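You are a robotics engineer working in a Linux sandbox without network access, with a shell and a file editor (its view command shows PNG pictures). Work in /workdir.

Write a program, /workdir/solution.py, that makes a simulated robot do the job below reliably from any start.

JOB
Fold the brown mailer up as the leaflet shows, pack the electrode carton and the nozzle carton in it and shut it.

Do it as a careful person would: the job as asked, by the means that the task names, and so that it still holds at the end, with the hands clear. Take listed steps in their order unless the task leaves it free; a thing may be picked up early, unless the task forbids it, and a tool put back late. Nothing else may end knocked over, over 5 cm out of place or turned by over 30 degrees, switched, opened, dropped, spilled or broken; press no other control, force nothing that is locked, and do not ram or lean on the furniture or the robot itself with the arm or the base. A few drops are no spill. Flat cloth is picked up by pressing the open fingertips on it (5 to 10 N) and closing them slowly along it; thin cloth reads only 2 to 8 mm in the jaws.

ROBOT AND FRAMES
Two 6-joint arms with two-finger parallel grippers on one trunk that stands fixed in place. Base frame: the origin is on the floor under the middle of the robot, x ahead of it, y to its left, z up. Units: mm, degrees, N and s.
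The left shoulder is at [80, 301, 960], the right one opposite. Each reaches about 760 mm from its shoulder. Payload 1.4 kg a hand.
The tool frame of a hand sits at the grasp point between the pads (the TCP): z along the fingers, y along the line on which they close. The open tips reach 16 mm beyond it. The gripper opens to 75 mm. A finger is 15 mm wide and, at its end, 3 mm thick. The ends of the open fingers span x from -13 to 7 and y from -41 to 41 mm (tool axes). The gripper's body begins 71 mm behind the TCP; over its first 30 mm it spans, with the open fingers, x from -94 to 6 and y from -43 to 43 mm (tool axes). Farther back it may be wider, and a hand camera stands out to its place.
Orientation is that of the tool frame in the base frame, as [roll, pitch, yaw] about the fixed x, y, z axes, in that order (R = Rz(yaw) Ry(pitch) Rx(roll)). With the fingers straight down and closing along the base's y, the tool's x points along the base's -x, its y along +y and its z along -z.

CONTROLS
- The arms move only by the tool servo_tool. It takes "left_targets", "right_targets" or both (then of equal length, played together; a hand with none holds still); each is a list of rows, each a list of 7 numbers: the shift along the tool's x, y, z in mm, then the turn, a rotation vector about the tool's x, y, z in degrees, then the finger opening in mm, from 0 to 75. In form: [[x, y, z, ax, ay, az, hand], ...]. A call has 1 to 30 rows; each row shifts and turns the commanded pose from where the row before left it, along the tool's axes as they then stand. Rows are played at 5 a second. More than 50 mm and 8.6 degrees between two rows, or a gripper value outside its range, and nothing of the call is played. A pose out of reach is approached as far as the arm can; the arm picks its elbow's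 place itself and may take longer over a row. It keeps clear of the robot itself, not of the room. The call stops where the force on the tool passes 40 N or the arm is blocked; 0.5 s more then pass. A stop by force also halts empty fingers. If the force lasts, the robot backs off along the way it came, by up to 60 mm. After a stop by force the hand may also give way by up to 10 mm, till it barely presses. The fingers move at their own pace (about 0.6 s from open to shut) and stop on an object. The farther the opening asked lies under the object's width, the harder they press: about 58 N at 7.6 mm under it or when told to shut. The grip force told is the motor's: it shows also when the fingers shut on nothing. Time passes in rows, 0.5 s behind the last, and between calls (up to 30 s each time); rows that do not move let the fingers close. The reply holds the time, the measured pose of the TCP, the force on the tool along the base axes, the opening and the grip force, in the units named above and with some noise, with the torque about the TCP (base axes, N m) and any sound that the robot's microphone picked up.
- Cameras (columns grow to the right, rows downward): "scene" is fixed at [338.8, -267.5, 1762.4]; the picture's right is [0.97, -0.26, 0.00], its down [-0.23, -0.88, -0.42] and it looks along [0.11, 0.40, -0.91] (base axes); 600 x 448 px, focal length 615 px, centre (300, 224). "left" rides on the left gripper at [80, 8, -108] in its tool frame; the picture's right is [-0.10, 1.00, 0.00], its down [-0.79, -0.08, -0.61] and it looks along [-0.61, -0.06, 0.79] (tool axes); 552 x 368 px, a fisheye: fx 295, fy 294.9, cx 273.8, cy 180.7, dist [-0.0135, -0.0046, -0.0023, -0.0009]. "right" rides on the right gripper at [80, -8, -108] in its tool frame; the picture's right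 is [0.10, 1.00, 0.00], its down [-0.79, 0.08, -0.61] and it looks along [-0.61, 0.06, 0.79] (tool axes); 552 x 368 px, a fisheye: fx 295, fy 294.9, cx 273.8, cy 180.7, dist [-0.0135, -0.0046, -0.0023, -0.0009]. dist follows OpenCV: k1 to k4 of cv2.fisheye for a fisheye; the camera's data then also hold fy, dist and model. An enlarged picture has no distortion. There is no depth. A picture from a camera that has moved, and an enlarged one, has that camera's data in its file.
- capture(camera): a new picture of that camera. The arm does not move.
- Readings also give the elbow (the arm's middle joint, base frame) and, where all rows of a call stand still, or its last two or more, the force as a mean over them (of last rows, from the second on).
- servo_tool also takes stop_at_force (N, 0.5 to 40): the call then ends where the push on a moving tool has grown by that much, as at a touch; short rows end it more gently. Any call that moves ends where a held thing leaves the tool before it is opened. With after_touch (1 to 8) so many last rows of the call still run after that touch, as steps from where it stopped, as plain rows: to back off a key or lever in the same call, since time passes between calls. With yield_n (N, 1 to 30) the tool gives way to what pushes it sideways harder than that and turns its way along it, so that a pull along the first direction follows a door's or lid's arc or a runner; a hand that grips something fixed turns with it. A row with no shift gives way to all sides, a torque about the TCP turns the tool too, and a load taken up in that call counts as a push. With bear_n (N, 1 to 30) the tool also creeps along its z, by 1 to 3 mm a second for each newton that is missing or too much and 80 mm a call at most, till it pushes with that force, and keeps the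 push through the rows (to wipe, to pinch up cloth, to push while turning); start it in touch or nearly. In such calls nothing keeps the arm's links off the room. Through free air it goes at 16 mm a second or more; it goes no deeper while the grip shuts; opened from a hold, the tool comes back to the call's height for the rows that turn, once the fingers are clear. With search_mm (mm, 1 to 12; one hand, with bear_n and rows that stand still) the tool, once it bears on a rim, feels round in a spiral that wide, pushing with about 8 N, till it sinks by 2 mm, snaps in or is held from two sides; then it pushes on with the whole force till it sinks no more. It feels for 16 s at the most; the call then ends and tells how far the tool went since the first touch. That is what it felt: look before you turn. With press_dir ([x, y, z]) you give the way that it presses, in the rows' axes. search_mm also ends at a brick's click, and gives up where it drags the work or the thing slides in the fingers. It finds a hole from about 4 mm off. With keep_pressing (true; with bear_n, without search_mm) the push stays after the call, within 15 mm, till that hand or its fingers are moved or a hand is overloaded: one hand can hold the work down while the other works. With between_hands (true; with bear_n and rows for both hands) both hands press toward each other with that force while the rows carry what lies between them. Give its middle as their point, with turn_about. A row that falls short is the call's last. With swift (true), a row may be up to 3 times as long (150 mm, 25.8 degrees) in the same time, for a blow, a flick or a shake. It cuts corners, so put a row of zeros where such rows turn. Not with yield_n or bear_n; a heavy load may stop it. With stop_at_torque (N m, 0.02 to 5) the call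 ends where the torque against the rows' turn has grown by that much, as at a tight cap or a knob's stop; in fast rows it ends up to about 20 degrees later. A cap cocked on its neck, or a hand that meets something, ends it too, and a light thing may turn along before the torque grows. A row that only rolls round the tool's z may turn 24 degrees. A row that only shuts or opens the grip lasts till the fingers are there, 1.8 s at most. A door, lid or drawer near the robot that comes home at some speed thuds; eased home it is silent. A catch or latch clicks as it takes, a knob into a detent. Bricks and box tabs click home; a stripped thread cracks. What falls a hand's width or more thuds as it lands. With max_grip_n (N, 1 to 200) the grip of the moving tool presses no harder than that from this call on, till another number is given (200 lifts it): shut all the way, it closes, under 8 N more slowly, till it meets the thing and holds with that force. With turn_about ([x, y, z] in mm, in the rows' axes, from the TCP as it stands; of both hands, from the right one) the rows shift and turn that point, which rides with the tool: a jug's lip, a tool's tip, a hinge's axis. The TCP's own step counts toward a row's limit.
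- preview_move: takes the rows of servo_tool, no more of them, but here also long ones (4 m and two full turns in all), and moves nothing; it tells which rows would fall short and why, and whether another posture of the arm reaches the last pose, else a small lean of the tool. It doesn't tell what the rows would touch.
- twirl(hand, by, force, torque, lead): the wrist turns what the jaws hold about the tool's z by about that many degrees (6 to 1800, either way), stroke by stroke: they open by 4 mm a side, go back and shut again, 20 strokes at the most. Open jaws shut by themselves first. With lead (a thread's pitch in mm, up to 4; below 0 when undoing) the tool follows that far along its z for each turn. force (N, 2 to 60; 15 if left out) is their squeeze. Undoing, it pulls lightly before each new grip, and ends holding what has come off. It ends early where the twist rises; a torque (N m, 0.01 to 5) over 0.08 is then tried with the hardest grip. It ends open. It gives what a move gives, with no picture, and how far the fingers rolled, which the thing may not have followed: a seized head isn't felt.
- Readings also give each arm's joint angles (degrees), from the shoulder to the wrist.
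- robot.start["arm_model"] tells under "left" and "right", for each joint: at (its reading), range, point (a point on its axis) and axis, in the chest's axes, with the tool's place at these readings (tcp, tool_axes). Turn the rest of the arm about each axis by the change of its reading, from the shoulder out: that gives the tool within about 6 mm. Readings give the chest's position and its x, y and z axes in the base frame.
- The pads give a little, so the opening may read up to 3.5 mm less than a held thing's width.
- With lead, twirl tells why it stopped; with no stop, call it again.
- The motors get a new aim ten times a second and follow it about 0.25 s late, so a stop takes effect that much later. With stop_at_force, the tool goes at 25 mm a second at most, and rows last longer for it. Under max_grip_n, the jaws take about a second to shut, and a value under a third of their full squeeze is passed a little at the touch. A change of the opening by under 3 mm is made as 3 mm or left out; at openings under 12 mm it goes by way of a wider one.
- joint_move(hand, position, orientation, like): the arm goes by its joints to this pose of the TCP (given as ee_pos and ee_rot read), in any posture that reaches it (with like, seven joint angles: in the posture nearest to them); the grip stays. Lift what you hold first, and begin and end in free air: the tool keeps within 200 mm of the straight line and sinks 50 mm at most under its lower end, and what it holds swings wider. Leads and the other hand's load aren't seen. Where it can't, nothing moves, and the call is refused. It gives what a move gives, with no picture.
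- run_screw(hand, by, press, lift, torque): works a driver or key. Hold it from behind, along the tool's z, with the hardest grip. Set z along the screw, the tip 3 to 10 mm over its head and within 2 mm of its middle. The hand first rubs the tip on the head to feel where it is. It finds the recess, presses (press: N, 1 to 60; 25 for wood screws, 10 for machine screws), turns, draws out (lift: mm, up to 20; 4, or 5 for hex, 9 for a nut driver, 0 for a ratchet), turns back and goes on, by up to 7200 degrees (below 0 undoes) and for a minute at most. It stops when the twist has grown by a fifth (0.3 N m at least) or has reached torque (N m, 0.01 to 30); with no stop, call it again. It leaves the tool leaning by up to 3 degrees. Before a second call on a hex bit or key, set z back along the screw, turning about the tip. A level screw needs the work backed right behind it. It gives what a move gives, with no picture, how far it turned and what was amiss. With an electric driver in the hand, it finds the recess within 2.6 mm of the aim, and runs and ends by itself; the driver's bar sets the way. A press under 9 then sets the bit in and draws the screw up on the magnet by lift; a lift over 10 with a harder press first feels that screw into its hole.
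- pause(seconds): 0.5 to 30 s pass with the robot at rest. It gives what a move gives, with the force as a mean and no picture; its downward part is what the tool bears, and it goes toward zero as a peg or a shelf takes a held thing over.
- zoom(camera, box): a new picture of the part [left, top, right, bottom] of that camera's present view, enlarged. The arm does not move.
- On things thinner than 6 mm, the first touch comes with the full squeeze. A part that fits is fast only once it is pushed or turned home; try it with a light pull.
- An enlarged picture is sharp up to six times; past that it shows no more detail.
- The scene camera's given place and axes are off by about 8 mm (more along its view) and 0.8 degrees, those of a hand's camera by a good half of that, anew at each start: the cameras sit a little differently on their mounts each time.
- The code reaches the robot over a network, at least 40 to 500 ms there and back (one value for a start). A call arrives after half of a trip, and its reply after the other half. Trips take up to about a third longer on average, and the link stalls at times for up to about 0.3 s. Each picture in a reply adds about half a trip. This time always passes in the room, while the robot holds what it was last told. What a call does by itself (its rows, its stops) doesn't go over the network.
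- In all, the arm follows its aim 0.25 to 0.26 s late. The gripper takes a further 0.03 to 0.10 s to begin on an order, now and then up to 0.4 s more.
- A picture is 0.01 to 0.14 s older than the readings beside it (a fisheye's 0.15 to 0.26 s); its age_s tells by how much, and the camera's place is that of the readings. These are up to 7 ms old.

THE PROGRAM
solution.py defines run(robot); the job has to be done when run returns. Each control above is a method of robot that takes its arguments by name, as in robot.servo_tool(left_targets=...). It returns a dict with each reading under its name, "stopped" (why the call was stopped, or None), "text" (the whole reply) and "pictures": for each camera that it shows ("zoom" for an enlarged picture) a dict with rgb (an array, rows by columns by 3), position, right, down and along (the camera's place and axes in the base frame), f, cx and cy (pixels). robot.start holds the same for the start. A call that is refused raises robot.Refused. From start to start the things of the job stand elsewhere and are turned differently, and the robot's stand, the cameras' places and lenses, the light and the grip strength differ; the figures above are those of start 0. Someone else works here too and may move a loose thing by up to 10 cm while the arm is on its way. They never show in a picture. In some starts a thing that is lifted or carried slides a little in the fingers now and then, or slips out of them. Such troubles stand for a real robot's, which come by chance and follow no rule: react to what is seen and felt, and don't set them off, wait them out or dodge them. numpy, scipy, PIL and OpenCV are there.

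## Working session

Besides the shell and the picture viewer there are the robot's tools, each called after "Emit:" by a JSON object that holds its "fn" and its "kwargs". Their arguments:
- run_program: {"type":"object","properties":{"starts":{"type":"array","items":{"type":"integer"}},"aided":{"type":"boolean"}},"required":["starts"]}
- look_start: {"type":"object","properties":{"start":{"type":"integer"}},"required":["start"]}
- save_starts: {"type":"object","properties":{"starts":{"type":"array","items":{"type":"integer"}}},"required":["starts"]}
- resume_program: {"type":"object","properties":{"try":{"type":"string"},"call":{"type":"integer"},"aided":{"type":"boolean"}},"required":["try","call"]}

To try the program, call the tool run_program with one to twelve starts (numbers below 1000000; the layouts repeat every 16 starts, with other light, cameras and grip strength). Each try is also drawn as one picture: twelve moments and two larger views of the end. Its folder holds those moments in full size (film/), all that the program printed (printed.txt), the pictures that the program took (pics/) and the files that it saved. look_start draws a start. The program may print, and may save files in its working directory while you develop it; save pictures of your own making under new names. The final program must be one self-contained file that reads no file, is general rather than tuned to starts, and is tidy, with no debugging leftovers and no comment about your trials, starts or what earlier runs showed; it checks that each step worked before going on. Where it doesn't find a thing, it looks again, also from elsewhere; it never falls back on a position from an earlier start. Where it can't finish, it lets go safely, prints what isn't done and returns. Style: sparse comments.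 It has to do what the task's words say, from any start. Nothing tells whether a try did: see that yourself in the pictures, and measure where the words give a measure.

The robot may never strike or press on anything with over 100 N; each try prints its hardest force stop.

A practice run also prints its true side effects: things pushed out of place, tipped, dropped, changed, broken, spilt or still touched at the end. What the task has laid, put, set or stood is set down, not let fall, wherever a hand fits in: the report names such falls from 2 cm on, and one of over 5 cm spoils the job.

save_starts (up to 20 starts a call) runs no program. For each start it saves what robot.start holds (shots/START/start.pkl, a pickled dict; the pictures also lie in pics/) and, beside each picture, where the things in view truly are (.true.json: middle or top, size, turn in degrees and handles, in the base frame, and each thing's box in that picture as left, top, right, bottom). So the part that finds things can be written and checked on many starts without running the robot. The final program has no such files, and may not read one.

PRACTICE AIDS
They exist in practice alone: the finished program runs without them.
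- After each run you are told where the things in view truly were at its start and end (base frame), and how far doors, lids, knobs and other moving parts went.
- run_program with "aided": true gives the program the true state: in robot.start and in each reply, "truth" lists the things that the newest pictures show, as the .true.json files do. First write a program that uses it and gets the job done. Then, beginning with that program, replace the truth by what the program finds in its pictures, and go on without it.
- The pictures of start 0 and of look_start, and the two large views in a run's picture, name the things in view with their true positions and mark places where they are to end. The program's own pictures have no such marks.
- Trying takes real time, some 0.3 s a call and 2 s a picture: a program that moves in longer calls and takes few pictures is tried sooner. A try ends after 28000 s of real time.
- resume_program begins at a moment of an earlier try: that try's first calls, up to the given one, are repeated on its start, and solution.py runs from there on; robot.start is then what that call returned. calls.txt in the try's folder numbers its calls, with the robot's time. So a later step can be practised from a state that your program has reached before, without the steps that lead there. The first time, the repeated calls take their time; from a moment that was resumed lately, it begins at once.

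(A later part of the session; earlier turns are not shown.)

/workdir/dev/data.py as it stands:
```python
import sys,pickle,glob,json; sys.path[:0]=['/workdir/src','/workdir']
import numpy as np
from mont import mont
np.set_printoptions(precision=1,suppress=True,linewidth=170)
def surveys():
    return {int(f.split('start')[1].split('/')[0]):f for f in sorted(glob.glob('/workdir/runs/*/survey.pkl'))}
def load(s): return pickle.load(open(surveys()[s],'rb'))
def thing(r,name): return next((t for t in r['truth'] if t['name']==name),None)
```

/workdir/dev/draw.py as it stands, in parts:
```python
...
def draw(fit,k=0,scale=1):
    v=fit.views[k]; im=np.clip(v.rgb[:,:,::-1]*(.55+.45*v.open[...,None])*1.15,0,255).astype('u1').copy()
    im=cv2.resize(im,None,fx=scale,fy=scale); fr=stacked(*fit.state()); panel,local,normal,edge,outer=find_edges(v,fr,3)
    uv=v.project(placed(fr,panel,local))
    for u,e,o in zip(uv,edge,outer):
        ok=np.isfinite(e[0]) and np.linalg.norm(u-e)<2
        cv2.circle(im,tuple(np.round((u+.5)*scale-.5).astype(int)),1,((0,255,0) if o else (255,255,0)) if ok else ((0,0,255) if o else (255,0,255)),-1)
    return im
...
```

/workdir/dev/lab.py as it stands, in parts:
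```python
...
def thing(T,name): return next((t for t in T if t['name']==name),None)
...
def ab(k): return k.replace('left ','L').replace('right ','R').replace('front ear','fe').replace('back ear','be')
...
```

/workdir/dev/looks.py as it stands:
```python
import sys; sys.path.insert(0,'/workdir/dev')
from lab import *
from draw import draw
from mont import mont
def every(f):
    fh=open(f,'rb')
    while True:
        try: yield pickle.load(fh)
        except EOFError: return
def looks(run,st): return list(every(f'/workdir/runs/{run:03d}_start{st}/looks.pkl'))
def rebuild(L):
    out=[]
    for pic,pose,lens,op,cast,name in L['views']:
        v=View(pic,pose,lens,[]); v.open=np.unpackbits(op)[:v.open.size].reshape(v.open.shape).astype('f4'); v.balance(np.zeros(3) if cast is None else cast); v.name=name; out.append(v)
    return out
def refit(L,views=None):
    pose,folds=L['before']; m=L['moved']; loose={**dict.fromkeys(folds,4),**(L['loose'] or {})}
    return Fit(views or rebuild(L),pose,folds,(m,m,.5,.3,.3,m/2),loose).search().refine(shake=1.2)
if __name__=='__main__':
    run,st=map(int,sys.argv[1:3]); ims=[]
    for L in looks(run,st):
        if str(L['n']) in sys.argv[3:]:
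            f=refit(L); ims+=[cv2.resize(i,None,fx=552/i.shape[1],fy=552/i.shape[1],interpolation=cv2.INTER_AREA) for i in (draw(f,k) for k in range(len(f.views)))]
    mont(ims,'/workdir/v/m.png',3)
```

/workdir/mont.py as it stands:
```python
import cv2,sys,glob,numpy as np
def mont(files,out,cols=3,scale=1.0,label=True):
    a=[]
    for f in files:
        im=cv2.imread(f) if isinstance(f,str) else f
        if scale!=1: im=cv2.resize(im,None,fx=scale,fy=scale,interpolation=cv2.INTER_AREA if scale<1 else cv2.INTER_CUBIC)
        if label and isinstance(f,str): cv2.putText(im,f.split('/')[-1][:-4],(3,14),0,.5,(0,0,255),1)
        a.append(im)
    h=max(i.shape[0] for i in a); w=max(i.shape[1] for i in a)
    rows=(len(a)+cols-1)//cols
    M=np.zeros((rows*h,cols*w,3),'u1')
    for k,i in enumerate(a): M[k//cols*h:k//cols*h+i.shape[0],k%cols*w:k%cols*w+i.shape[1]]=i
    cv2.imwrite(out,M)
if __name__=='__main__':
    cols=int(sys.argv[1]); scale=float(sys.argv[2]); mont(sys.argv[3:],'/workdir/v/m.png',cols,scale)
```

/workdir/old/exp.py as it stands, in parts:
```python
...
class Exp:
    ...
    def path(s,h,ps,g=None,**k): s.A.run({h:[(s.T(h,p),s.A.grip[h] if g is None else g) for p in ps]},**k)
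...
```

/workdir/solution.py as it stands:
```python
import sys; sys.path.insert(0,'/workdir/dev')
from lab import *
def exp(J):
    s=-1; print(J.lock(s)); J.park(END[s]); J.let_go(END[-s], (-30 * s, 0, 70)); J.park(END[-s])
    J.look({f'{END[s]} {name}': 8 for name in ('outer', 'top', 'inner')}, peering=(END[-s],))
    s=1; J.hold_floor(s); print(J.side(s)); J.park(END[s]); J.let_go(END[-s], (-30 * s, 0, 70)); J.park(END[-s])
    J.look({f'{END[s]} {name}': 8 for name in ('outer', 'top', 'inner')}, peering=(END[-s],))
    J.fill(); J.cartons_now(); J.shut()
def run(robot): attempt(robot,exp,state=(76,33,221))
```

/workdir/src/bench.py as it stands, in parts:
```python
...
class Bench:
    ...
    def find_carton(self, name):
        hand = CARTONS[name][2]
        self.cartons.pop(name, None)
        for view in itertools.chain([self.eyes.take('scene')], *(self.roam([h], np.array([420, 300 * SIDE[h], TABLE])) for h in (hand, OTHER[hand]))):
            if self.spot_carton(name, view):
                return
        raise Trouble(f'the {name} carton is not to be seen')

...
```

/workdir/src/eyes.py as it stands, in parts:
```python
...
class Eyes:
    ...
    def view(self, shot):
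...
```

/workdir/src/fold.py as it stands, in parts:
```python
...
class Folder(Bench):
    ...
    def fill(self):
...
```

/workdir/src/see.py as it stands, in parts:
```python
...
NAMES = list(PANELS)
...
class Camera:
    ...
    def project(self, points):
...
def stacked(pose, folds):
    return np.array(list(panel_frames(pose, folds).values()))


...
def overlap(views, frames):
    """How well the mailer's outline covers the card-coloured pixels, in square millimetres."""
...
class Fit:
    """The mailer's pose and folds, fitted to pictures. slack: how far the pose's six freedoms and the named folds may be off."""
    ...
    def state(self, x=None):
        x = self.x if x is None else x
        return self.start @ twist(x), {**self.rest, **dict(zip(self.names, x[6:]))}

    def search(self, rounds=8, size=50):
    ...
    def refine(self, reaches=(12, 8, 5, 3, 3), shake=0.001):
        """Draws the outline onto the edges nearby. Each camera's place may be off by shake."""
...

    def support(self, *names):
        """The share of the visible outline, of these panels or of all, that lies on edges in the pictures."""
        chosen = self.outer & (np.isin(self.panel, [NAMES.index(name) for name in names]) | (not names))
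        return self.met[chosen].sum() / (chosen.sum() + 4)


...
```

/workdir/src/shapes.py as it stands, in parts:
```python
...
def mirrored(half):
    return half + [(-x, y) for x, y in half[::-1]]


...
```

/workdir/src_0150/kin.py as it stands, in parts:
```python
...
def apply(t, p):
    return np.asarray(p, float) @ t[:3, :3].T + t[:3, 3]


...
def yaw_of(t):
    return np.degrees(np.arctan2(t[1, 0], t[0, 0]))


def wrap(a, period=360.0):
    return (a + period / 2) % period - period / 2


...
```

```bash
cd /workdir; ls runs | tail -30; for s in 32 41 28; do echo == $s; grep -E "LOOK|SPOT|edge at|CLICK|INTERR|TURNED|DRIFT" runs/076_start$s/log.txt; done
```

```text
066_start37
067_start28
067_start30
067_start31
067_start33
067_start37
067_start40
068_start33
069_start33
070_start33
071_start33
072_start28
072_start31
072_start32
072_start33
072_start37
072_start40
072_start41
072_start42
073_start28
074_start28
075_start28
076_start28
076_start32
076_start33
076_start37
076_start40
076_start41
077_start33
078_start33
== 32
4 SPOT electrode scene True 4.9,3.6/1
4 SPOT nozzle scene True 5.4,-3.4/1
27 SPOT electrode scene True -1.4,0.8/0
27 SPOT nozzle scene True 0.4,-0.3/0
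29 SPOT electrode left True -2.3,2.6/0
37 SPOT nozzle right True -0.2,1.6/0
44 LOOK prepare sup 0.95/323 err -0.2,-0.2/0.0 t 83
56 LOOK lay_out sup 0.92/513 err 0.7,0.1/0.1 t 106
68 LOOK lay_out sup 0.93/506 err 0.8,-1.8/0.1 t 121
80 LOOK lay_out sup 0.92/474 err 0.1,-1.5/-0.1 t 137
92 LOOK lay_out sup 0.92/450 err 0.1,-0.1/0.0 t 153
104 LOOK lay_out sup 0.94/456 err -0.9,-1.0/-0.1 t 167
116 LOOK lay_out sup 0.92/443 err -0.4,-0.7/0.1 t 180
edge at 0.0
153 LOOK raise_edge sup 0.93/190 err -0.3,-0.7/-0.2 front=16(-2) t 260
edge at 14.4
edge at 0.0
164 LOOK raise_edge sup 0.93/362 err -0.7,0.9/-0.3 tuck=1 lid=10(-3) back=-0 t 283
edge at 26.9
178 LOOK back_wall sup 0.90/390 err -1.1,-0.8/-0.2 front=16(+2) back=95 Rbe=-41 Lbe=-41 t 321
edge at 18.8
192 LOOK front_wall sup 0.94/429 err -1.3,-0.7/-0.4 front=93 Rfe=-38 Lfe=-38 t 359
203 LOOK walls sup 0.91/747 err 0.2,-0.3/-0.4 t 382
214 LOOK ears sup 0.91/380 err 0.9,0.1/-0.3 Rbe=86(-3) front=93 Rfe=-38 t 405
223 LOOK ears sup 0.93/540 err 0.8,-1.0/-0.4 Rfe=85(-2) Rbe=86 front=84 back=81 Lfe=-38 Lbe=-41 t 426
234 LOOK ears sup 0.90/392 err -0.1,0.1/-0.4 Lbe=86 front=84 Lfe=-38 t 452
241 LOOK ears sup 0.90/389 err -0.0,-0.5/-0.5 Rfe=85(-2) Lfe=86 Rbe=86 front=85(-3) Lbe=86 back=83 t 468
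edge at 0.0
248 LOOK raise_edge sup 0.80/370 err -0.2,0.2/-0.3 Linner=1(+4) Ltop=13(-9) Louter=-0(+2) t 483
edge at 24.3
268 LOOK sides sup 0.91/666 err -0.1,-0.4/-0.6 Rbe=86(-4) Ltop=80(-4) t 532
edge at 0.0
279 LOOK raise_edge sup 0.86/308 err 0.2,-0.2/-0.5 Rinner=1(+4) Rtop=15(-10) Router=-0(+3) t 557
edge at 23.1
296 LOOK sides sup 0.90/597 err -0.1,-0.9/-0.6 Rtop=82(-4) t 601
299 SPOT electrode left True 0.8,2.3/-0
313 LOOK fill sup 0.90/592 err 0.4,-1.3/-0.5 Rtop=82(-5) t 643
316 SPOT nozzle right True -5.9,-3.7/2
329 LOOK fill sup 0.90/636 err 0.7,-1.3/-0.6 t 679
347 LOOK shut sup 0.89/680 err 0.7,-1.1/-0.4 Rwing=86(-4) tuck=-0 lid=3 t 723
378 LOOK shut sup 0.82/703 err 0.8,-0.5/-0.4 tuck=50(-4) lid=4(+7) back=90(-4) Lwing=87 Ltop=80(-4) t 796
402 LOOK shut sup 0.78/475 err 0.2,-0.5/-0.4 Rfe=89(-5) lid=92(-25) t 849
== 41
4 SPOT electrode scene True -0.0,-8.1/1
4 SPOT nozzle scene True -3.7,8.1/1
27 SPOT electrode scene True -1.3,0.8/1
27 SPOT nozzle scene True -0.3,1.1/-1
29 SPOT electrode left True 0.4,3.1/-1
37 SPOT nozzle right True 1.0,2.6/-1
44 LOOK prepare sup 0.89/301 err 0.4,-0.1/-0.0 t 90
56 LOOK lay_out sup 0.90/527 err -1.1,0.4/-0.2 t 112
edge at 0.0
93 LOOK raise_edge sup 0.78/145 err 0.2,-0.2/0.3 front=18 t 197
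edge at 17.6
edge at 0.0
104 LOOK raise_edge sup 0.86/284 err -0.7,0.7/0.5 tuck=1 lid=10(-6) back=-0(+4) t 222
edge at 29.3
118 LOOK back_wall sup 0.85/420 err -0.0,-0.0/0.3 front=18 back=95 Rbe=-42 t 263
edge at 19.3
131 LOOK front_wall sup 0.88/308 err -0.6,-0.6/0.5 front=94 Rfe=-40 Lfe=-40 t 302
143 LOOK walls sup 0.95/715 err -0.3,-0.4/0.5 t 329
153 LOOK ears sup 0.91/361 err -0.4,-0.2/0.5 Rbe=88 front=94(-4) Rfe=-40 t 353
162 LOOK ears sup 0.93/572 err -0.0,-0.6/0.5 Rfe=84 Rbe=88 front=85 back=81 Lfe=-40 Lbe=-40 t 376
173 LOOK ears sup 0.88/354 err -0.4,-0.1/0.5 Lbe=86 front=85 Lfe=-40 t 405
180 LOOK ears sup 0.94/383 err -0.7,-0.8/0.5 Rfe=84 Lfe=88 Rbe=87 front=83 Lbe=86 back=82 t 422
edge at 0.0
187 LOOK raise_edge sup 0.83/383 err -1.3,-0.1/0.7 Linner=-2(+2) Ltop=6(-5) Louter=0(+3) t 438
edge at 14.2
205 LOOK sides sup 0.88/741 err -1.1,-0.9/0.6 Ltop=84(-6) t 488
edge at 0.0
215 LOOK raise_edge sup 0.94/390 err -0.9,-0.2/0.7 Linner=96(+5) Rinner=-2(+3) Rtop=8(-7) Router=-0(+3) t 514
edge at 15.3
237 LOOK sides sup 0.94/668 err -0.9,-1.4/0.3 Rtop=81(-5) t 574
240 SPOT electrode left True -6.1,3.9/-1
254 LOOK fill sup 0.88/659 err -1.2,-1.0/0.5 t 618
257 SPOT nozzle right True -2.1,0.2/2
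270 LOOK fill sup 0.85/668 err -1.0,-0.7/0.6 t 656
288 LOOK shut sup 0.87/690 err -0.3,-1.4/0.4 Rwing=87 tuck=-0 lid=4 t 702
319 LOOK shut sup 0.80/706 err -0.8,-1.1/0.6 tuck=52(-5) lid=4(+6) Lwing=84 t 780
343 LOOK shut sup 0.78/569 err -1.7,-0.8/0.4 Rtop=81(-5) tuck=88(-5) lid=92(+4) Ltop=94(-11) t 837
== 28
4 SPOT electrode scene True -3.7,30.6/0
4 SPOT nozzle scene True 17.1,11.5/1
27 SPOT electrode scene True 1.1,1.1/-1
27 SPOT nozzle scene True -0.4,-1.3/0
29 SPOT electrode left True 3.0,1.7/-1
37 SPOT nozzle right True -4.1,-3.9/0
44 LOOK prepare sup 0.85/287 err -0.2,0.1/-0.0 t 86
56 LOOK lay_out sup 0.77/444 err -0.2,-0.8/-0.3 t 106
68 LOOK lay_out sup 0.86/491 err -0.6,-1.3/-0.3 t 121
80 LOOK lay_out sup 0.79/416 err -1.7,-1.2/-0.2 t 137
92 LOOK lay_out sup 0.80/438 err -1.3,-0.7/-0.4 t 150
edge at 0.0
129 LOOK raise_edge sup 0.71/152 err -0.5,0.1/0.3 front=15(-2) t 233
edge at 13.3
edge at 0.0
140 LOOK raise_edge sup 0.75/248 err -0.7,1.5/0.3 tuck=1 lid=10(-4) back=-0(+3) t 257
edge at 39.2
154 LOOK back_wall sup 0.72/317 err -0.7,0.3/0.5 front=15 back=94 Rbe=-39 t 296
edge at 17.5
167 LOOK front_wall sup 0.76/320 err -1.2,-0.7/0.4 front=93 Rfe=-39 Lfe=-39(-3) t 333
178 LOOK walls sup 0.91/698 err -0.2,-0.3/0.4 t 359
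188 LOOK ears sup 0.87/367 err 0.1,-0.4/0.4 Rbe=83 front=93(-3) Rfe=-39 t 382
197 LOOK ears sup 0.90/578 err -0.1,-0.7/0.5 Rfe=83 Rbe=83 front=85(-3) back=80 Lfe=-39 Lbe=-39 t 404
208 LOOK ears sup 0.87/353 err -0.6,-0.2/0.3 Lbe=86(-3) front=85 Lfe=-39 t 432
215 LOOK ears sup 0.88/370 err -0.5,-0.8/0.3 Rfe=83 Lfe=87 Rbe=83 front=84 Lbe=86 back=82 t 447
edge at 0.0
222 LOOK raise_edge sup 0.72/321 err -0.5,-2.7/0.3 Linner=1(+4) Ltop=15(-10) Louter=-0(+4) t 462
edge at 25.6
INTERRUPTED None [('left hand out of reach, approached as far as the arm can', 'row 4 (row 4: the arm would meet the other arm; short by 3.0 mm and 1.0 degrees)')]
240 LOOK sides sup 0.95/691 err -0.3,-0.2/0.6 Ltop=84(-7) t 511
edge at 0.0
251 LOOK raise_edge sup 0.80/352 err -0.0,-0.4/0.5 Rinner=1 Rtop=10(-7) Router=1(+3) t 535
edge at 21.8
274 LOOK sides sup 0.91/612 err -0.6,-0.2/0.4 Rtop=82(-5) t 596
277 SPOT electrode left True -4.5,4.0/-0
291 LOOK fill sup 0.92/618 err -0.6,-0.5/0.4 Rfe=89(+5) t 639
294 SPOT nozzle right True 1.0,-3.0/3
307 LOOK fill sup 0.89/587 err -0.4,-0.0/0.2 Rtop=82(-4) Rfe=89(+5) Router=90(-5) Rbe=89(+6) t 676
325 LOOK shut sup 0.91/705 err 0.3,-0.4/0.7 Rwing=85(-4) lid=2 tuck=0 Ltop=84(-5) t 722
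356 LOOK shut sup 0.91/736 err -0.4,0.1/0.2 tuck=51(-4) lid=1(+3) Lwing=84 t 796
380 LOOK shut sup 0.66/421 err -3.4,2.9/0.5 Rwing=66(+15) Router=90(-6) lid=18(+67) front=91(-6) Ltop=90(-7) t 851
```

```bash
cd /workdir; cat dev/draw.py; ls dev/mont.py src/mont.py mont.py 2>/dev/null; for s in 33 40; do grep -E "LOOK" runs/076_start$s/log.txt | tail -7; done; python3 - <<'E'
import sys; sys.path.insert(0,'/workdir/dev')
from looks import *
ims=[]
for run,st in ((76,32),(76,28),(76,40)):
    L=looks(run,st)[-1]; f=refit(L)
    ims+=[cv2.resize(i,None,fx=552/i.shape[1],fy=552/i.shape[1],interpolation=cv2.INTER_AREA) for i in (draw(f,k) for k in range(len(f.views)))]
mont(ims[0::2]+ims[1::2],'/workdir/v/m.png',3)
E
```

```text
from data import *
from see import *
def draw(fit,k=0,scale=1):
    v=fit.views[k]; im=np.clip(v.rgb[:,:,::-1]*(.55+.45*v.open[...,None])*1.15,0,255).astype('u1').copy()
    im=cv2.resize(im,None,fx=scale,fy=scale); fr=stacked(*fit.state()); panel,local,normal,edge,outer=find_edges(v,fr,3)
    uv=v.project(placed(fr,panel,local))
    for u,e,o in zip(uv,edge,outer):
        ok=np.isfinite(e[0]) and np.linalg.norm(u-e)<2
        cv2.circle(im,tuple(np.round((u+.5)*scale-.5).astype(int)),1,((0,255,0) if o else (255,255,0)) if ok else ((0,0,255) if o else (255,0,255)),-1)
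    return im
def blockers(r,own=None):
    return SHELF_PARTS+[p for h in HANDS for p in arm_parts(h,ik(h,read_pose(r,h))[0],r[h+'_grip_width'],h!=own)]
def mk(pic,r,own=None,pose=None,cast=None):
    v=View(pic,camera_pose(pic) if pose is None else pose,(0,0,0),blockers(r,own)); v.cast=table_cast(v) if cast is None else cast; v.balance(v.cast); return v
mont.py
266 LOOK raise_edge sup 0.79/369 err -0.4,0.1/0.3 Rinner=1(+2) front=84(-5) Rtop=12(-6) Router=-0 t 556
283 LOOK sides sup 0.86/699 err -0.3,-0.8/0.6 Rtop=85(-7) t 600
300 LOOK fill sup 0.85/703 err -0.7,-1.6/0.4 t 641
317 LOOK fill sup 0.90/757 err -0.1,-1.0/0.5 Rinner=94(+9) t 676
335 LOOK shut sup 0.88/769 err 0.3,-1.0/0.3 Rwing=80(+10) tuck=1 lid=4 t 719
366 LOOK shut sup 0.82/756 err -0.5,-1.1/0.3 Rfe=89(-5) Rbe=89(-5) tuck=49(-3) lid=4 t 790
390 LOOK shut sup 0.16/133 err -24.6,36.3/-0.6 OVERRIDE Rtop=94(-13) Rwing=58(+18) Router=90(+4) Rinner=85(+10) tuck=77(+13) lid=-3(+122) Linner=66(+5) t 845
239 LOOK raise_edge sup 0.91/238 err 1.4,-0.5/-0.1 Rinner=1(+5) Rtop=12(-6) Router=1 t 499
256 LOOK sides sup 0.88/473 err -0.2,0.5/-0.2 Rtop=82(-3) t 543
272 LOOK fill sup 0.88/479 err 0.9,-0.7/-0.2 t 583
288 LOOK fill sup 0.88/493 err 1.1,0.1/-0.2 t 618
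306 LOOK shut sup 0.90/550 err 1.5,-0.1/-0.3 Rwing=84(-4) lid=4 tuck=1 t 661
337 LOOK shut sup 0.92/568 err 1.0,-0.0/-0.1 tuck=51(-4) lid=4(+3) Lwing=87 Ltop=79(-5) t 733
361 LOOK shut sup 0.54/249 err -0.1,-0.6/-0.4 tuck=77(+13) Rwing=85(-5) Rtop=94(-14) Rinner=85(+14) lid=31(+41) back=90(-6) t 786
```

View /workdir/v/m.png

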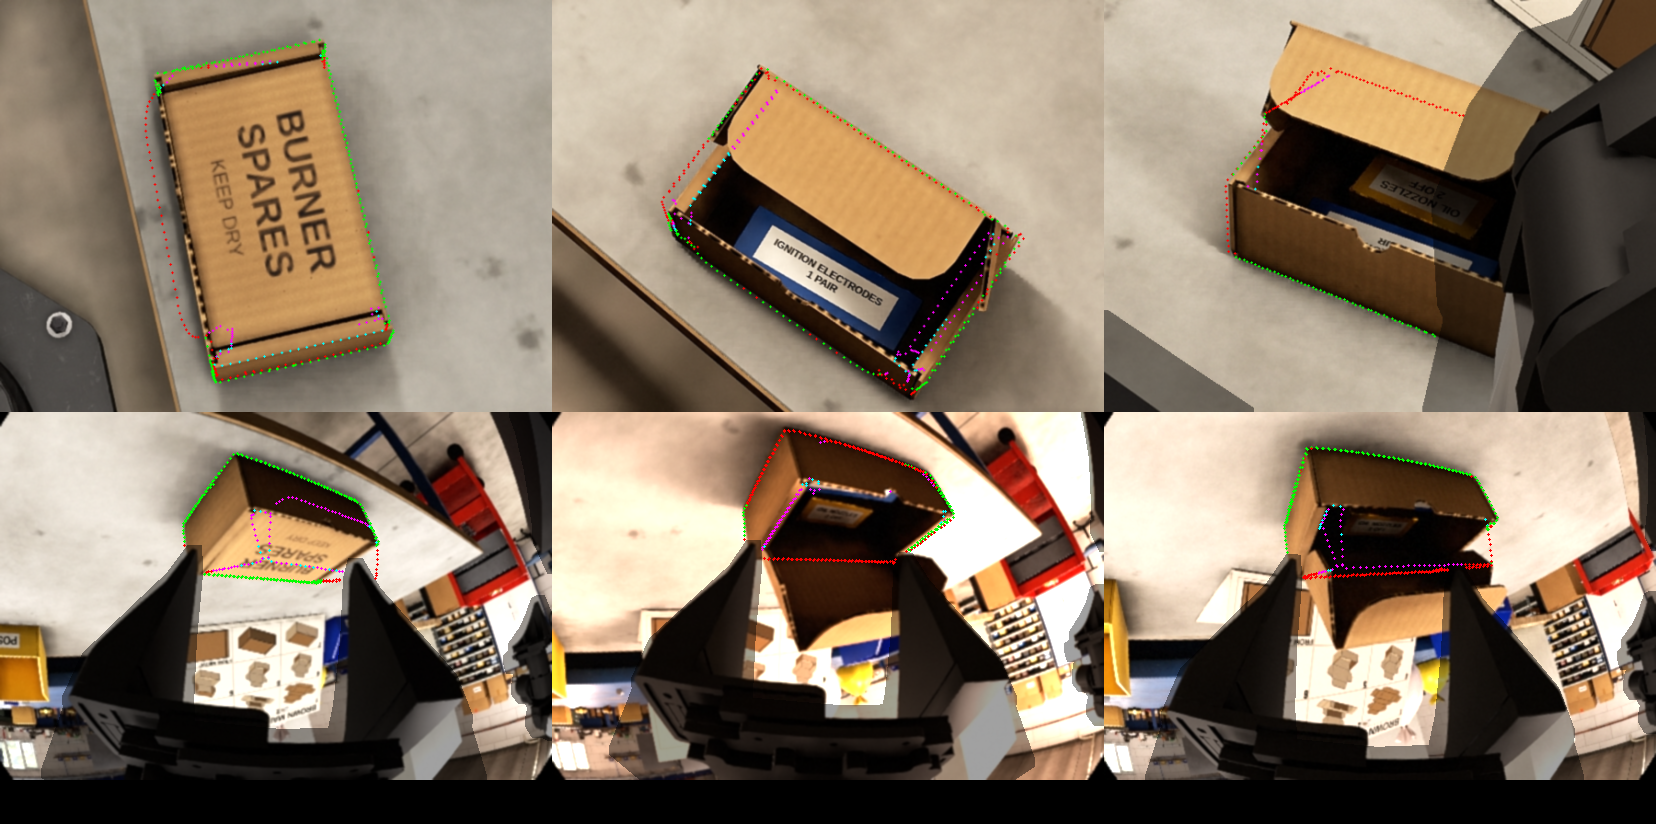

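```bash
cd /workdir; sed -n '/^2[0-9][0-9] /p' runs/076_start33/log.txt | sed -n '8,32p' | cut -c1-170; cat > dev/t_in.py <<'E'
from looks import *
def mouth(view,pose):
    m=np.zeros(view.open.shape,'u1'); c=apply(pose,fill(np.array(mirrored([(79,-50),(79,50)]),float),20)@np.eye(2,3)+(0,0,60))
    cv2.fillConvexPoly(m,cv2.convexHull(view.project(c).round().astype('i4')),1); return m
ims=[]
for run,st in ((76,32),(76,28),(76,40),(76,41),(76,33),(78,33)):
    for L in looks(run,st):
        if L['tag']!='fill': continue
        vs=rebuild(L); P=L['pose']; out=''
        for name,(col,size,h) in CARTONS.items():
            t=thing(L['T'],name+' carton')
            if not t: continue
            c=apply(inv(P)@L['G'],t['centre'])
            if abs(c[0])>80: continue
            out+=f' | {name[0]} {c[:2].round()}'
            for v in vs:
                o=v.open.copy(); v.open=o*mouth(v,P)
                pose,sc=find_carton(v,col,size,apply(P,(0,0,CARD)),60); v.open=o
                d=inv(P)@pose; out+=f' {v.name[0]} {(d[:2,3]-c[:2]).round()} {wrap(yaw_of(d),180):.0f} {sc:.2f}'
        print(st,L['n'],out)
    ims+=[cv2.resize(np.clip(v.rgb[:,:,::-1]*1.3,0,255).astype('u1'),(400,300)) for v in vs]
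mont(ims,'/workdir/v/m.png',4)
E
cd dev; python3 t_in.py
```

```text
212 down l [-219  -28    1] [-1  2 10] g59.9/0 1,0/0/0 
213 edge l [-206  -28    2] [-10  -1   3] g61.0/4  
214 up l [-179  -29   68] [-2  0 -1] g60.2/0  Linner=14.0 Ltop=30.1 Louter=14.5
215 off l [-220  -26   36] [1 2 0] g60.2/0  Linner=0.6 Ltop=11.3 Louter=-0.0
217 LOOK raise_edge sup 0.87/414 err -0.7,0.2/0.4 Linner=1(+4) Ltop=11(-6) Louter=-0 t 438
219 in l [-197   -8    3] [-2  1 -1] g0.0/39  Linner=2.1 Ltop=13.7 Louter=1.9
221 rolled l [-70  -6  34] [-3 -2  3] g37.8/1  Linner=65.3 Ltop=70.2 Louter=90.4 Lfe=89.9 Lbe=89.9
222 deep l [-77  -3  15] [0 0 2] g28.3/0 0,0/0/0 Linner=88.7 back=81.3
223 pinch l [-84  -3  15] [-1  0 -1] g8.7/32  Linner=111.1 Ltop=68.9
224 press l [-87  -6  10] [-2 -3 27] g8.7/33  
225 press l [-90  -9   7] [-1 -2 28] g8.7/32  
226 pinch l [-84  -3  15] [-2 -1 -3] g8.7/33 0,1/0/0 
227 press l [-88  -4  11] [-1 -4 26] g8.7/32  Ltop=69.9
228 press l [-89  -9   6] [-2 -3 27] g8.7/32  Linner=109.9
229 reopen l [-83  -3  14] [1 1 0] g15.7/0  Louter=89.5 Linner=106.7 Ltop=66.0
230 pinch l [-85  -3  15] [-2 -1 -3] g8.7/18  Linner=112.6 Ltop=67.3
231 press l [-86  -5  10] [-1 -2 23] g9.0/18  Linner=111.0 Ltop=69.0
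232 press l [-88  -8   5] [-1 -1 24] g9.0/19  Linner=109.0 Ltop=71.1
234 open l [-83  -3  10] [ 1  0 -1] g25.8/0  Linner=104.7 Ltop=63.1
235 away l [-84 -31  79] [ 1  4 -1] g25.8/0  Linner=67.1 Lfe=84.3 Ltop=40.8 Louter=53.0 Lbe=87.2
241 LOOK sides sup 0.71/594 err -0.7,-0.7/0.5 Lfe=84(+6) Linner=67(+31) t 502
245 over l [-82  -7  69] [0 1 1] g0.0/39 1,1/0/0 Linner=72.8 Ltop=42.5 Louter=50.5
246 ridge l [-80  -8  62] [ 1 -3 15] g0.0/40  Linner=78.9 Ltop=39.7 Lfe=87.3 Louter=54.7 Lbe=97.5
247 ridge l [-76  -8  60] [ 2 -4 20] g0.0/40  Linner=81.7 Ltop=36.8 Lfe=96.1 Louter=58.5 Lbe=106.9 back=82.9
248 off l [-78  -7  94] [ 1 -1 -2] g0.0/39  Linner=66.8 Ltop=38.5 Lfe=84.2 Lbe=87.3 Louter=51.3
32 313  | e [  2. -21.] s [-2.  1.] 2 0.83 l [32.  3.] 0 0.22
32 329  | e [  3. -20.] s [-2.  0.] 2 0.83 r [-32.   2.] 10 0.23 | n [-1. 27.] s [-2. -1.] -2 0.86 r [-12.   8.] 0 0.76
28 291  | e [  6. -23.] s [-2.  1.] 4 0.69 l [2. 1.] 6 0.25
28 307  | e [  6. -22.] s [-4.  1.] 4 0.69 r [-44.  -1.] 16 0.19 | n [-2. 25.] s [-0.  1.] -2 0.90 r [-11.   6.] -0 0.78
40 272  | e [  1. -21.] s [-46.  -7.] 18 0.19 l [8. 3.] 6 0.23
40 288  | e [  1. -20.] s [-46.  -5.] 20 0.20 r [-40.  -1.] 16 0.21 | n [-4. 26.] s [-5.  6.] -2 0.57 r [-7.  6.] -0 0.77
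41 254  | e [  2. -21.] s [-1.  1.] 4 0.71 l [5. 2.] 8 0.24
41 270  | e [  2. -21.] s [-1.  1.] 4 0.71 r [-27.   2.] 8 0.20 | n [-1. 27.] s [-0.  1.] 0 0.90 r [-10.   9.] 0 0.72
33 300  | e [ -1. -18.] s [-1.  0.] 4 0.74 l [5. 2.] 4 0.23
33 317  | e [ -1. -24.] s [0. 0.] 2 0.69 r [-58.   3.] 2 0.18 | n [-1. 26.] s [-2.  0.] 2 0.91 r [-12.   8.] -0 0.65
33 293  | e [ -0. -19.] s [-2. -1.] -0 0.74 l [42. -1.] -12 0.22
33 308  | e [ -1. -25.] s [-1.  1.] -1 0.69 r [-33.   3.] 9 0.22 | n [ 2. 25.] s [-1.  1.] 3 0.91 r [-13.   7.] 3 0.73
```

View /workdir/v/m.png

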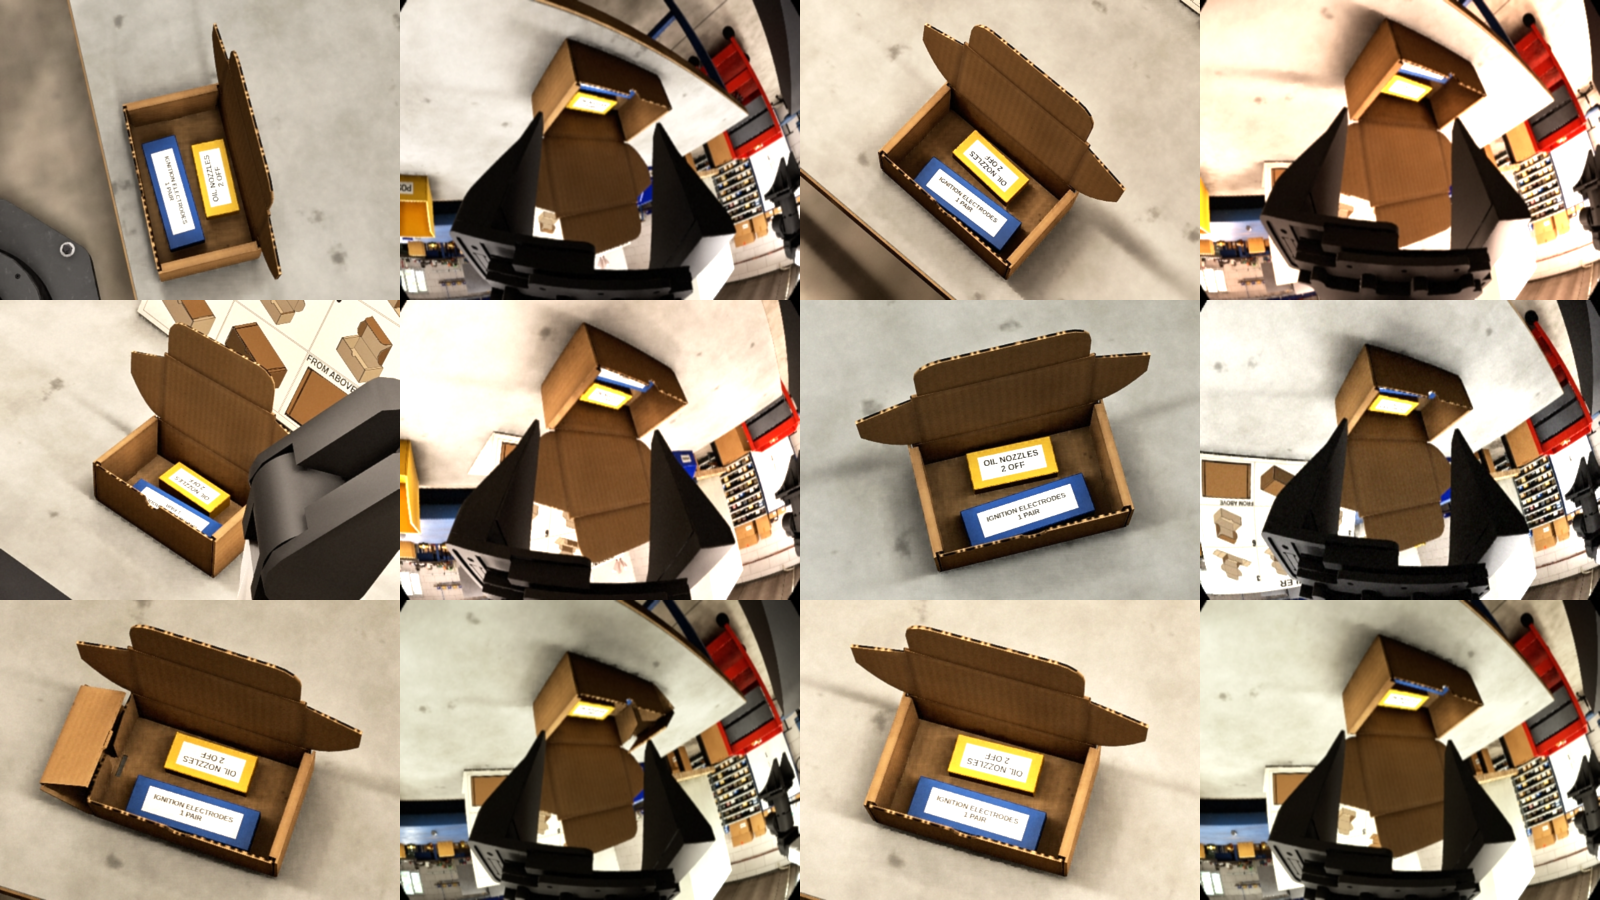

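```bash
cd /workdir; cp -r src src_076; python3 - <<'E'
import re
p='src/see.py'; s=open(p).read()
s=s.replace('''        return self.met[chosen].sum() / (chosen.sum() + 4)
''','''        return self.met[chosen].sum() / (chosen.sum() + 4)
''')
s=s.replace('''    def support(self, *names):
        """The share of the visible outline, of these panels or of all, that lies on edges in the pictures."""
        chosen = self.outer & (np.isin(self.panel, [NAMES.index(name) for name in names]) | (not names))
        return self.met[chosen].sum() / (chosen.sum() + 4)
''','''    def support(self):
        """The share of the visible outline that lies on edges in the pictures."""
        return self.met[self.outer].sum() / (self.outer.sum() + 4)

    def merit(self):
        return (2 * self.support() - 1) * self.outer.sum()


def fit_mailer(views, pose, folds, earlier, moved, loose):
    """The best fit, where folds that differ from the earlier ones may have come only part of the way."""
    def searched(pose, folds, moved, loose):
        slack = (moved, moved, 0.5, 0.3, 0.3, moved / 2.5)
        return Fit(views, pose, folds, slack, {**dict.fromkeys(folds, 3), **loose}).search(*(12, 120) * (moved > 20))

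    made = {name: angle - earlier.get(name, 0) for name, angle in folds.items() if abs(angle - earlier.get(name, 0)) > 25}
    fits = [searched(pose, folds, moved, loose)]
    for names in {tuple(made), *zip(made)} - {()}:
        found = fits[0].state()[0]
        states = [{**folds, **{name: folds[name] - f * made[name] for name in names}} for f in np.linspace(0, 1, 11)]
        covers = [overlap(views, stacked(found, state)) for state in states]
        if max(covers) > covers[0] + 150:
            fits.append(searched(found, states[np.argmax(covers)], moved, dict.fromkeys(names, 10)))
    if moved > 20:
        fits = [searched(*fit.state(), 8, dict.fromkeys(made, 8)) for fit in fits]
    return max((fit.refine(shake=1.2) for fit in fits), key=lambda fit: fit.merit() + 15 * (fit is fits[0]))
''')
open(p,'w').write(s)
E
cat > dev/t_fit.py <<'E'
from looks import *
import time
for arg in sys.argv[1:]:
    run,st=map(int,arg.split('/')); prev={}; print('==',arg)
    for L in looks(run,st):
        pose,folds=L['before']
        if L['tag'] not in('prepare','lay_out','raise_edge'):
            t=time.time(); f=fit_mailer(rebuild(L),pose,folds,prev,L['moved'],{}); P,F=f.state(); d=inv(L['pose'])@P
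            made=[k for k in folds if abs(folds[k]-prev.get(k,0))>25]
            print(L['n'],L['tag'],'%.2f'%f.support(),d[:2,3].round().astype(int),*[f"{ab(k)}={L['folds'][k]:.0f}({F[k]-L['folds'][k]:+.0f})" for k in made if k in L['folds']],'%.1fs'%(time.time()-t) if time.time()-t>4 else '',end=' | ')
        prev={**folds,**L['folds']}
    print()
E
cd dev; (python3 t_fit.py 76/32 76/28 76/40 > /tmp/a.txt &  python3 t_fit.py 76/33 76/41 76/37 > /tmp/b.txt; wait); cat /tmp/a.txt /tmp/b.txt
```

```text
== 76/32
178 back_wall 0.89 [-1 -1] back=95(+0) Lbe=-41(-0) Rbe=-41(+0)  | 192 front_wall 0.94 [-1 -1] front=93(-0) Lfe=-38(-1) Rfe=-38(-0)  | 203 walls 0.91 [0 0]  | 214 ears 0.91 [1 0] Rbe=86(-3)  | 223 ears 0.94 [ 1 -1] Rfe=85(-2)  | 234 ears 0.91 [0 0] Lbe=86(+0)  | 241 ears 0.88 [ 0 -1] Lfe=86(-0)  | 268 sides 0.91 [0 0] Ltop=80(+1)  | 296 sides 0.91 [ 0 -1] Rtop=82(-1)  | 313 fill 0.89 [ 0 -1]  | 329 fill 0.90 [ 1 -1]  | 347 shut 0.90 [ 1 -1] Rwing=86(+0)  | 378 shut 0.86 [ 1 -1] tuck=50(-2) Lwing=87(-0)  | 402 shut 0.85 [ 1 -1] lid=92(+1) tuck=88(-5)  | 
== 76/28
154 back_wall 0.72 [-1  0] back=94(+0) Rbe=-39(-1)  | 167 front_wall 0.76 [-1 -1] front=93(+0) Lfe=-39(-3) Rfe=-39(+0)  | 178 walls 0.92 [0 0]  | 188 ears 0.87 [0 0] Rbe=83(-3)  | 197 ears 0.90 [ 0 -1] Rfe=83(-1)  | 208 ears 0.86 [-1  0] Lbe=86(-2)  | 215 ears 0.89 [-1 -1] Lfe=87(-1)  | 240 sides 0.94 [0 0] Ltop=84(-2)  | 274 sides 0.93 [-1  0] Rtop=82(-1)  | 291 fill 0.93 [-1 -1]  | 307 fill 0.92 [0 0]  | 325 shut 0.92 [ 0 -1] Rwing=85(-3)  | 356 shut 0.90 [0 0] tuck=51(-4) Lwing=84(+0)  | 380 shut 0.80 [-1  0] lid=18(+2) tuck=81(-21)  | 
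== 76/40
138 back_wall 0.93 [ 0 -1] back=95(+0) Rbe=-41(+1)  | 151 front_wall 0.92 [-1 -2] front=93(+0) Lfe=-38(-2) Rfe=-38(-0)  | 162 walls 0.88 [1 0]  | 173 ears 0.81 [2 0] Rbe=84(+1)  | 182 ears 0.78 [1 0] Rfe=84(+0)  | 192 ears 0.85 [0 2] Lbe=84(-0)  | 199 ears 0.86 [1 0] Lfe=85(-0)  | 228 sides 0.87 [1 0] Ltop=79(+2)  | 256 sides 0.88 [0 0] Rtop=82(-0)  | 272 fill 0.88 [ 1 -1]  | 288 fill 0.88 [1 0]  | 306 shut 0.90 [1 0] Rwing=84(-3)  | 337 shut 0.92 [1 0] tuck=51(-0) Lwing=87(-0)  | 361 shut 0.93 [ 1 -1] lid=31(+1) tuck=77(-2)  | 
== 76/33
142 back_wall 0.76 [-1  0] back=94(-0) Rbe=-40(+0)  | 155 front_wall 0.79 [-2 -1] front=93(+0) Lfe=-39(-0) Rfe=-39(+0)  | 166 walls 0.93 [ 0 -1]  | 176 ears 0.87 [0 1] Rbe=85(-3)  | 185 ears 0.92 [ 0 -1] Rfe=84(-1)  | 196 ears 0.85 [-1  0] Lbe=87(-0)  | 203 ears 0.86 [-1 -1] Lfe=84(-0)  | 241 sides 0.86 [-1  0] Linner=67(-3)  | 283 sides 0.86 [ 0 -1] Rtop=85(-4)  | 300 fill 0.88 [-1 -1]  | 317 fill 0.90 [ 0 -1]  | 335 shut 0.85 [ 0 -1] Rwing=80(+2)  | 366 shut 0.86 [ 0 -1] tuck=49(-3)  | 390 shut 0.38 [-5 11] lid=-3(+8) tuck=77(+13)  | 
== 76/41
118 back_wall 0.87 [0 0] back=95(-0) Rbe=-42(-1)  | 131 front_wall 0.88 [-1 -1] front=94(+0) Lfe=-40(-0) Rfe=-40(-0)  | 143 walls 0.95 [0 0]  | 153 ears 0.91 [0 0] Rbe=88(-0)  | 162 ears 0.94 [ 0 -1] Rfe=84(+0)  | 173 ears 0.87 [0 0] Lbe=86(+0)  | 180 ears 0.93 [-1 -1] Lfe=88(+0)  | 205 sides 0.87 [-1 -1] Ltop=84(-2)  | 237 sides 0.90 [-1 -1] Rtop=81(+0)  | 254 fill 0.87 [-1 -1]  | 270 fill 0.85 [-1 -1]  | 288 shut 0.86 [ 0 -1] Rwing=87(+1)  | 319 shut 0.82 [-1  0] tuck=52(-5) Lwing=84(-7)  | 343 shut 0.77 [-2 -1] lid=92(-2) tuck=88(+2)  | 
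== 76/37
166 back_wall 0.89 [0 0] back=96(-0) Rbe=-42(-1)  | 181 front_wall 0.94 [ 0 -1] front=94(+1) Lfe=-40(-1) Rfe=-40(+0)  | 193 walls 0.93 [1 1]  | 203 ears 0.86 [0 1] Rbe=87(-0)  | 212 ears 0.85 [1 0] Rfe=85(+1)  | 223 ears 0.84 [0 2] Lbe=88(+0)  | 230 ears 0.85 [1 1] Lfe=86(-0)  | 253 sides 0.90 [0 1] Ltop=80(+3)  | 280 sides 0.86 [0 0] Rtop=83(-1)  | 299 fill 0.01 [-191   -3]  | 315 fill 0.01 [133 127]  | 333 shut 0.73 [1 1] Rwing=2(+46)  | 
```

```bash
cd /workdir/dev; python3 - <<'E'
from looks import *
import collections
R=collections.OrderedDict()
for run,st in ((76,32),(76,28),(76,40),(76,41),(76,37)):
    k=0
    for L in looks(run,st):
        if L['tag'] in('prepare','lay_out'): continue
        if L['tag']=='raise_edge': key=('raise',list(L['loose'])[0])
        else: k+=1; key=(k,L['tag'])
        if st==37 and k>9: break
        for n,a in L['folds'].items(): R.setdefault(key,{}).setdefault(n,[]).append(a)
prev={}
for key,d in R.items():
    print(key,*[f'{ab(n)}={np.mean(v):.0f}[{min(v):.0f},{max(v):.0f}]' for n,v in d.items() if abs(np.mean(v)-prev.get(n,0))>1.5])
    prev.update({n:np.mean(v) for n,v in d.items()})
E
```

```text
('raise', 'front') front=16[15,18]
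('raise', 'back') lid=10[9,10]
(1, 'back_wall') back=95[94,96] lid=-2[-6,-1] Rbe=-41[-42,-39] Lbe=-41[-41,-41]
(2, 'front_wall') front=93[93,94] back=85[84,86] Rfe=-39[-40,-38] Lfe=-39[-40,-38]
(3, 'walls')
(4, 'ears') Rbe=86[83,88] back=81[80,82]
(5, 'ears') Rfe=84[83,85] front=84[84,85]
(6, 'ears') Lbe=86[84,88]
(7, 'ears') Lfe=86[85,88]
('raise', 'left outer') Ltop=12[6,15]
(8, 'sides') front=89[88,89] back=88[88,89] Ltop=81[79,84] Lfe=89[89,89]
('raise', 'right outer') Linner=98[96,100] Louter=90[90,90] Lbe=89[89,89] Rtop=11[8,15]
(9, 'sides') lid=-3[-6,-2] Rtop=82[81,83] Rfe=89[89,89]
(10, 'fill')
(11, 'fill') Router=90[90,90] Rinner=97[97,98] Rbe=89[89,89] Linner=100[100,100]
(12, 'shut') Rwing=86[84,87] lid=3[2,4]
(13, 'shut') tuck=51[50,52] Lwing=86[84,87]
(14, 'shut') Rtop=85[81,94] Rwing=82[66,89] Rinner=94[85,98] tuck=84[77,88] lid=58[18,92] Ltop=86[79,94]
```

```bash
cd /workdir; cat runs/*/log.txt | grep INTERRUPTED | sed 's/[0-9.]\+/N/g' | cut -c1-230 | sort | uniq -c; cat runs/07[2-8]*/log.txt | grep -E "DRIFT|TURNED" | sort | uniq -c; cat dev/dry.py; grep -n -B3 -A3 INTERR runs/076_start28/log.txt | cut -c1-150
```

```text
      1 INTERRUPTED None [('left hand out of reach, approached as far as the arm can', 'row N (row N: the arm would meet the other arm; short by N mm and N degrees)')]
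      1 INTERRUPTED None [('right hand out of reach, approached as far as the arm can', "row N (row N: the arm would meet the robot's body; short by N mm and N degrees)")]
     33 INTERRUPTED None [('right hand out of reach, approached as far as the arm can', 'row N (row N: the arm would meet the other arm; short by N mm and N degrees)')]
      2 INTERRUPTED stopped in row N (left hand): the force on the tool passed its limit at N N (the readings are from after the stop); the commanded pose is now the measured one []
      5 INTERRUPTED stopped in row N (right hand): the force on the tool passed its limit at N N (the readings are from after the stop); the commanded pose is now the measured one []
      5 INTERRUPTED stopped in row N (right hand): the held thing left the tool; the commanded pose is now the measured one []
      1 DRIFT left [  2.5  -2.3 -13.2]
      3 TURNED left 1.5
      1 TURNED left 3.0
      2 TURNED right 1.5
      3 TURNED right 3.0
      6 TURNED right 6.0
      1 TURNED right 9.0
import sys,pickle,importlib.util,os,time
sys.path.insert(0,'/workdir/src')
from rig import *
class Fake:
    class Refused(Exception): pass
    J=None
    def __init__(s,start):
        s.start=pickle.load(open(f'/workdir/shots/{start}/start.pkl','rb')); s.start['truth']=[]
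        s.g={h:75 for h in HANDS}; s.T={h:frame(FINGERS_DOWN,(260,480*SIDE[h],980)) for h in HANDS}; s.t=0; s.n=0; s.start.update({k:v for k,v in s.reply().items() if k!='pictures'})
    def place(s,J):
        for h in HANDS: s.T[h]=J.rig.arms[h].command; s.g[h]=J.rig.arms[h].grip
        J.rig.last=s.reply()
    def reply(s):
        r={'stopped':None,'text':'','t':s.t,'truth':[],'pictures':{}}; s.n+=1
        for h in HANDS:
            r[h+'_ee_pos']=s.T[h][:3,3]; r[h+'_ee_rot']=Ro.from_matrix(s.T[h][:3,:3]).as_euler('xyz',degrees=True)
            r[h+'_mean force']=r[h+'_ft_force']=r[h+'_wrist_torque']=[0,0,0]; r[h+'_grip_width']=s.g[h]+4*(20<s.g[h]<65); r[h+'_grasp_force']=0
        return r
    def servo_tool(s,left_targets=None,right_targets=None,**k):
        rows={'left':left_targets,'right':right_targets}; worst={}
        for i in range(len(left_targets or right_targets)):
            s.t+=.2
            for h in HANDS:
                if rows[h]:
                    row=np.array(rows[h][i]); assert np.linalg.norm(row[:3])<=50 and np.linalg.norm(row[3:6])<=8.6
                    s.T[h]=s.T[h]@twist(row[:6]); s.g[h]=row[6]; q,m=ik(h,s.T[h]); o=OTHER[h]
                    for k,v,lim in (('limit',m,4),('other',arm_gap(h,q,s.g[h],arm_points(o,ik(o,s.T[o])[0],s.g[o])),12),('shelf',arm_gap(h,q,s.g[h],SHELF),14),('table',height_over_table(h,q,s.g[h]),-6)):
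                        if v<lim: worst[k]=min(worst.get(k,99),round(v))
                    if s.J is not None and len(s.J.fixtures):
                        v=arm_gap(h,q,s.g[h],s.J.fixtures)
                        if v<12: worst['fixture']=min(worst.get('fixture',99),round(v))
        s.t+=.7
        if worst: print('DRY:',next(f.name for f in __import__('traceback').extract_stack()[::-1] if f.filename.endswith(('fold.py','bench.py'))),worst)
        return s.reply()
    def pause(s,seconds): s.t+=seconds; return s.reply()
    def capture(s,camera): s.n+=1; return {'pictures':{camera:s.start['pictures'][camera]}}
    def zoom(s,camera,box): s.n+=1; return {'pictures':{'zoom':s.start['pictures'][camera]}}
_jf=Arm.joints_for
if __name__=='__main__':
    Arm.joints_for=lambda s,w:_jf(s,Way(w.pose,w.grip))
    spec=importlib.util.spec_from_file_location('sol','/workdir/solution.py'); m=importlib.util.module_from_spec(spec); spec.loader.exec_module(m)
    os.chdir('/tmp'); f=Fake(int(sys.argv[1])); t=time.time(); m.run(f); print('calls',f.n,'time',round(f.t),'cpu',round(time.time()-t))
126-edge at 25.6
127-224 in l [-195  -10    3] [-1  3 -2] g0.0/44 0,3/-1/0 Ltop=16.0 Louter=1.3
128-226 rolled l [-69  -7  33] [-1 -2  2] g40.8/0  Linner=45.7 Ltop=87.0 Lfe=89.8 Louter=90.3 Lbe=89.8 back=83.0
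129:INTERRUPTED None [('left hand out of reach, approached as far as the arm can', 'row 4 (row 4: the arm would meet the other arm; short by 3.0 mm an
130-227 deep l [-70  -5  16] [-1 -1  2] g39.1/0  Linner=58.5 Ltop=89.5
131-228 pinch l [-80  -4  12] [-1 -2  2] g24.1/8  Linner=76.7 Ltop=86.9
132-229 pinch l [-85  -4  12] [-2 -1  3] g8.8/22  Linner=111.1 Ltop=68.9
```

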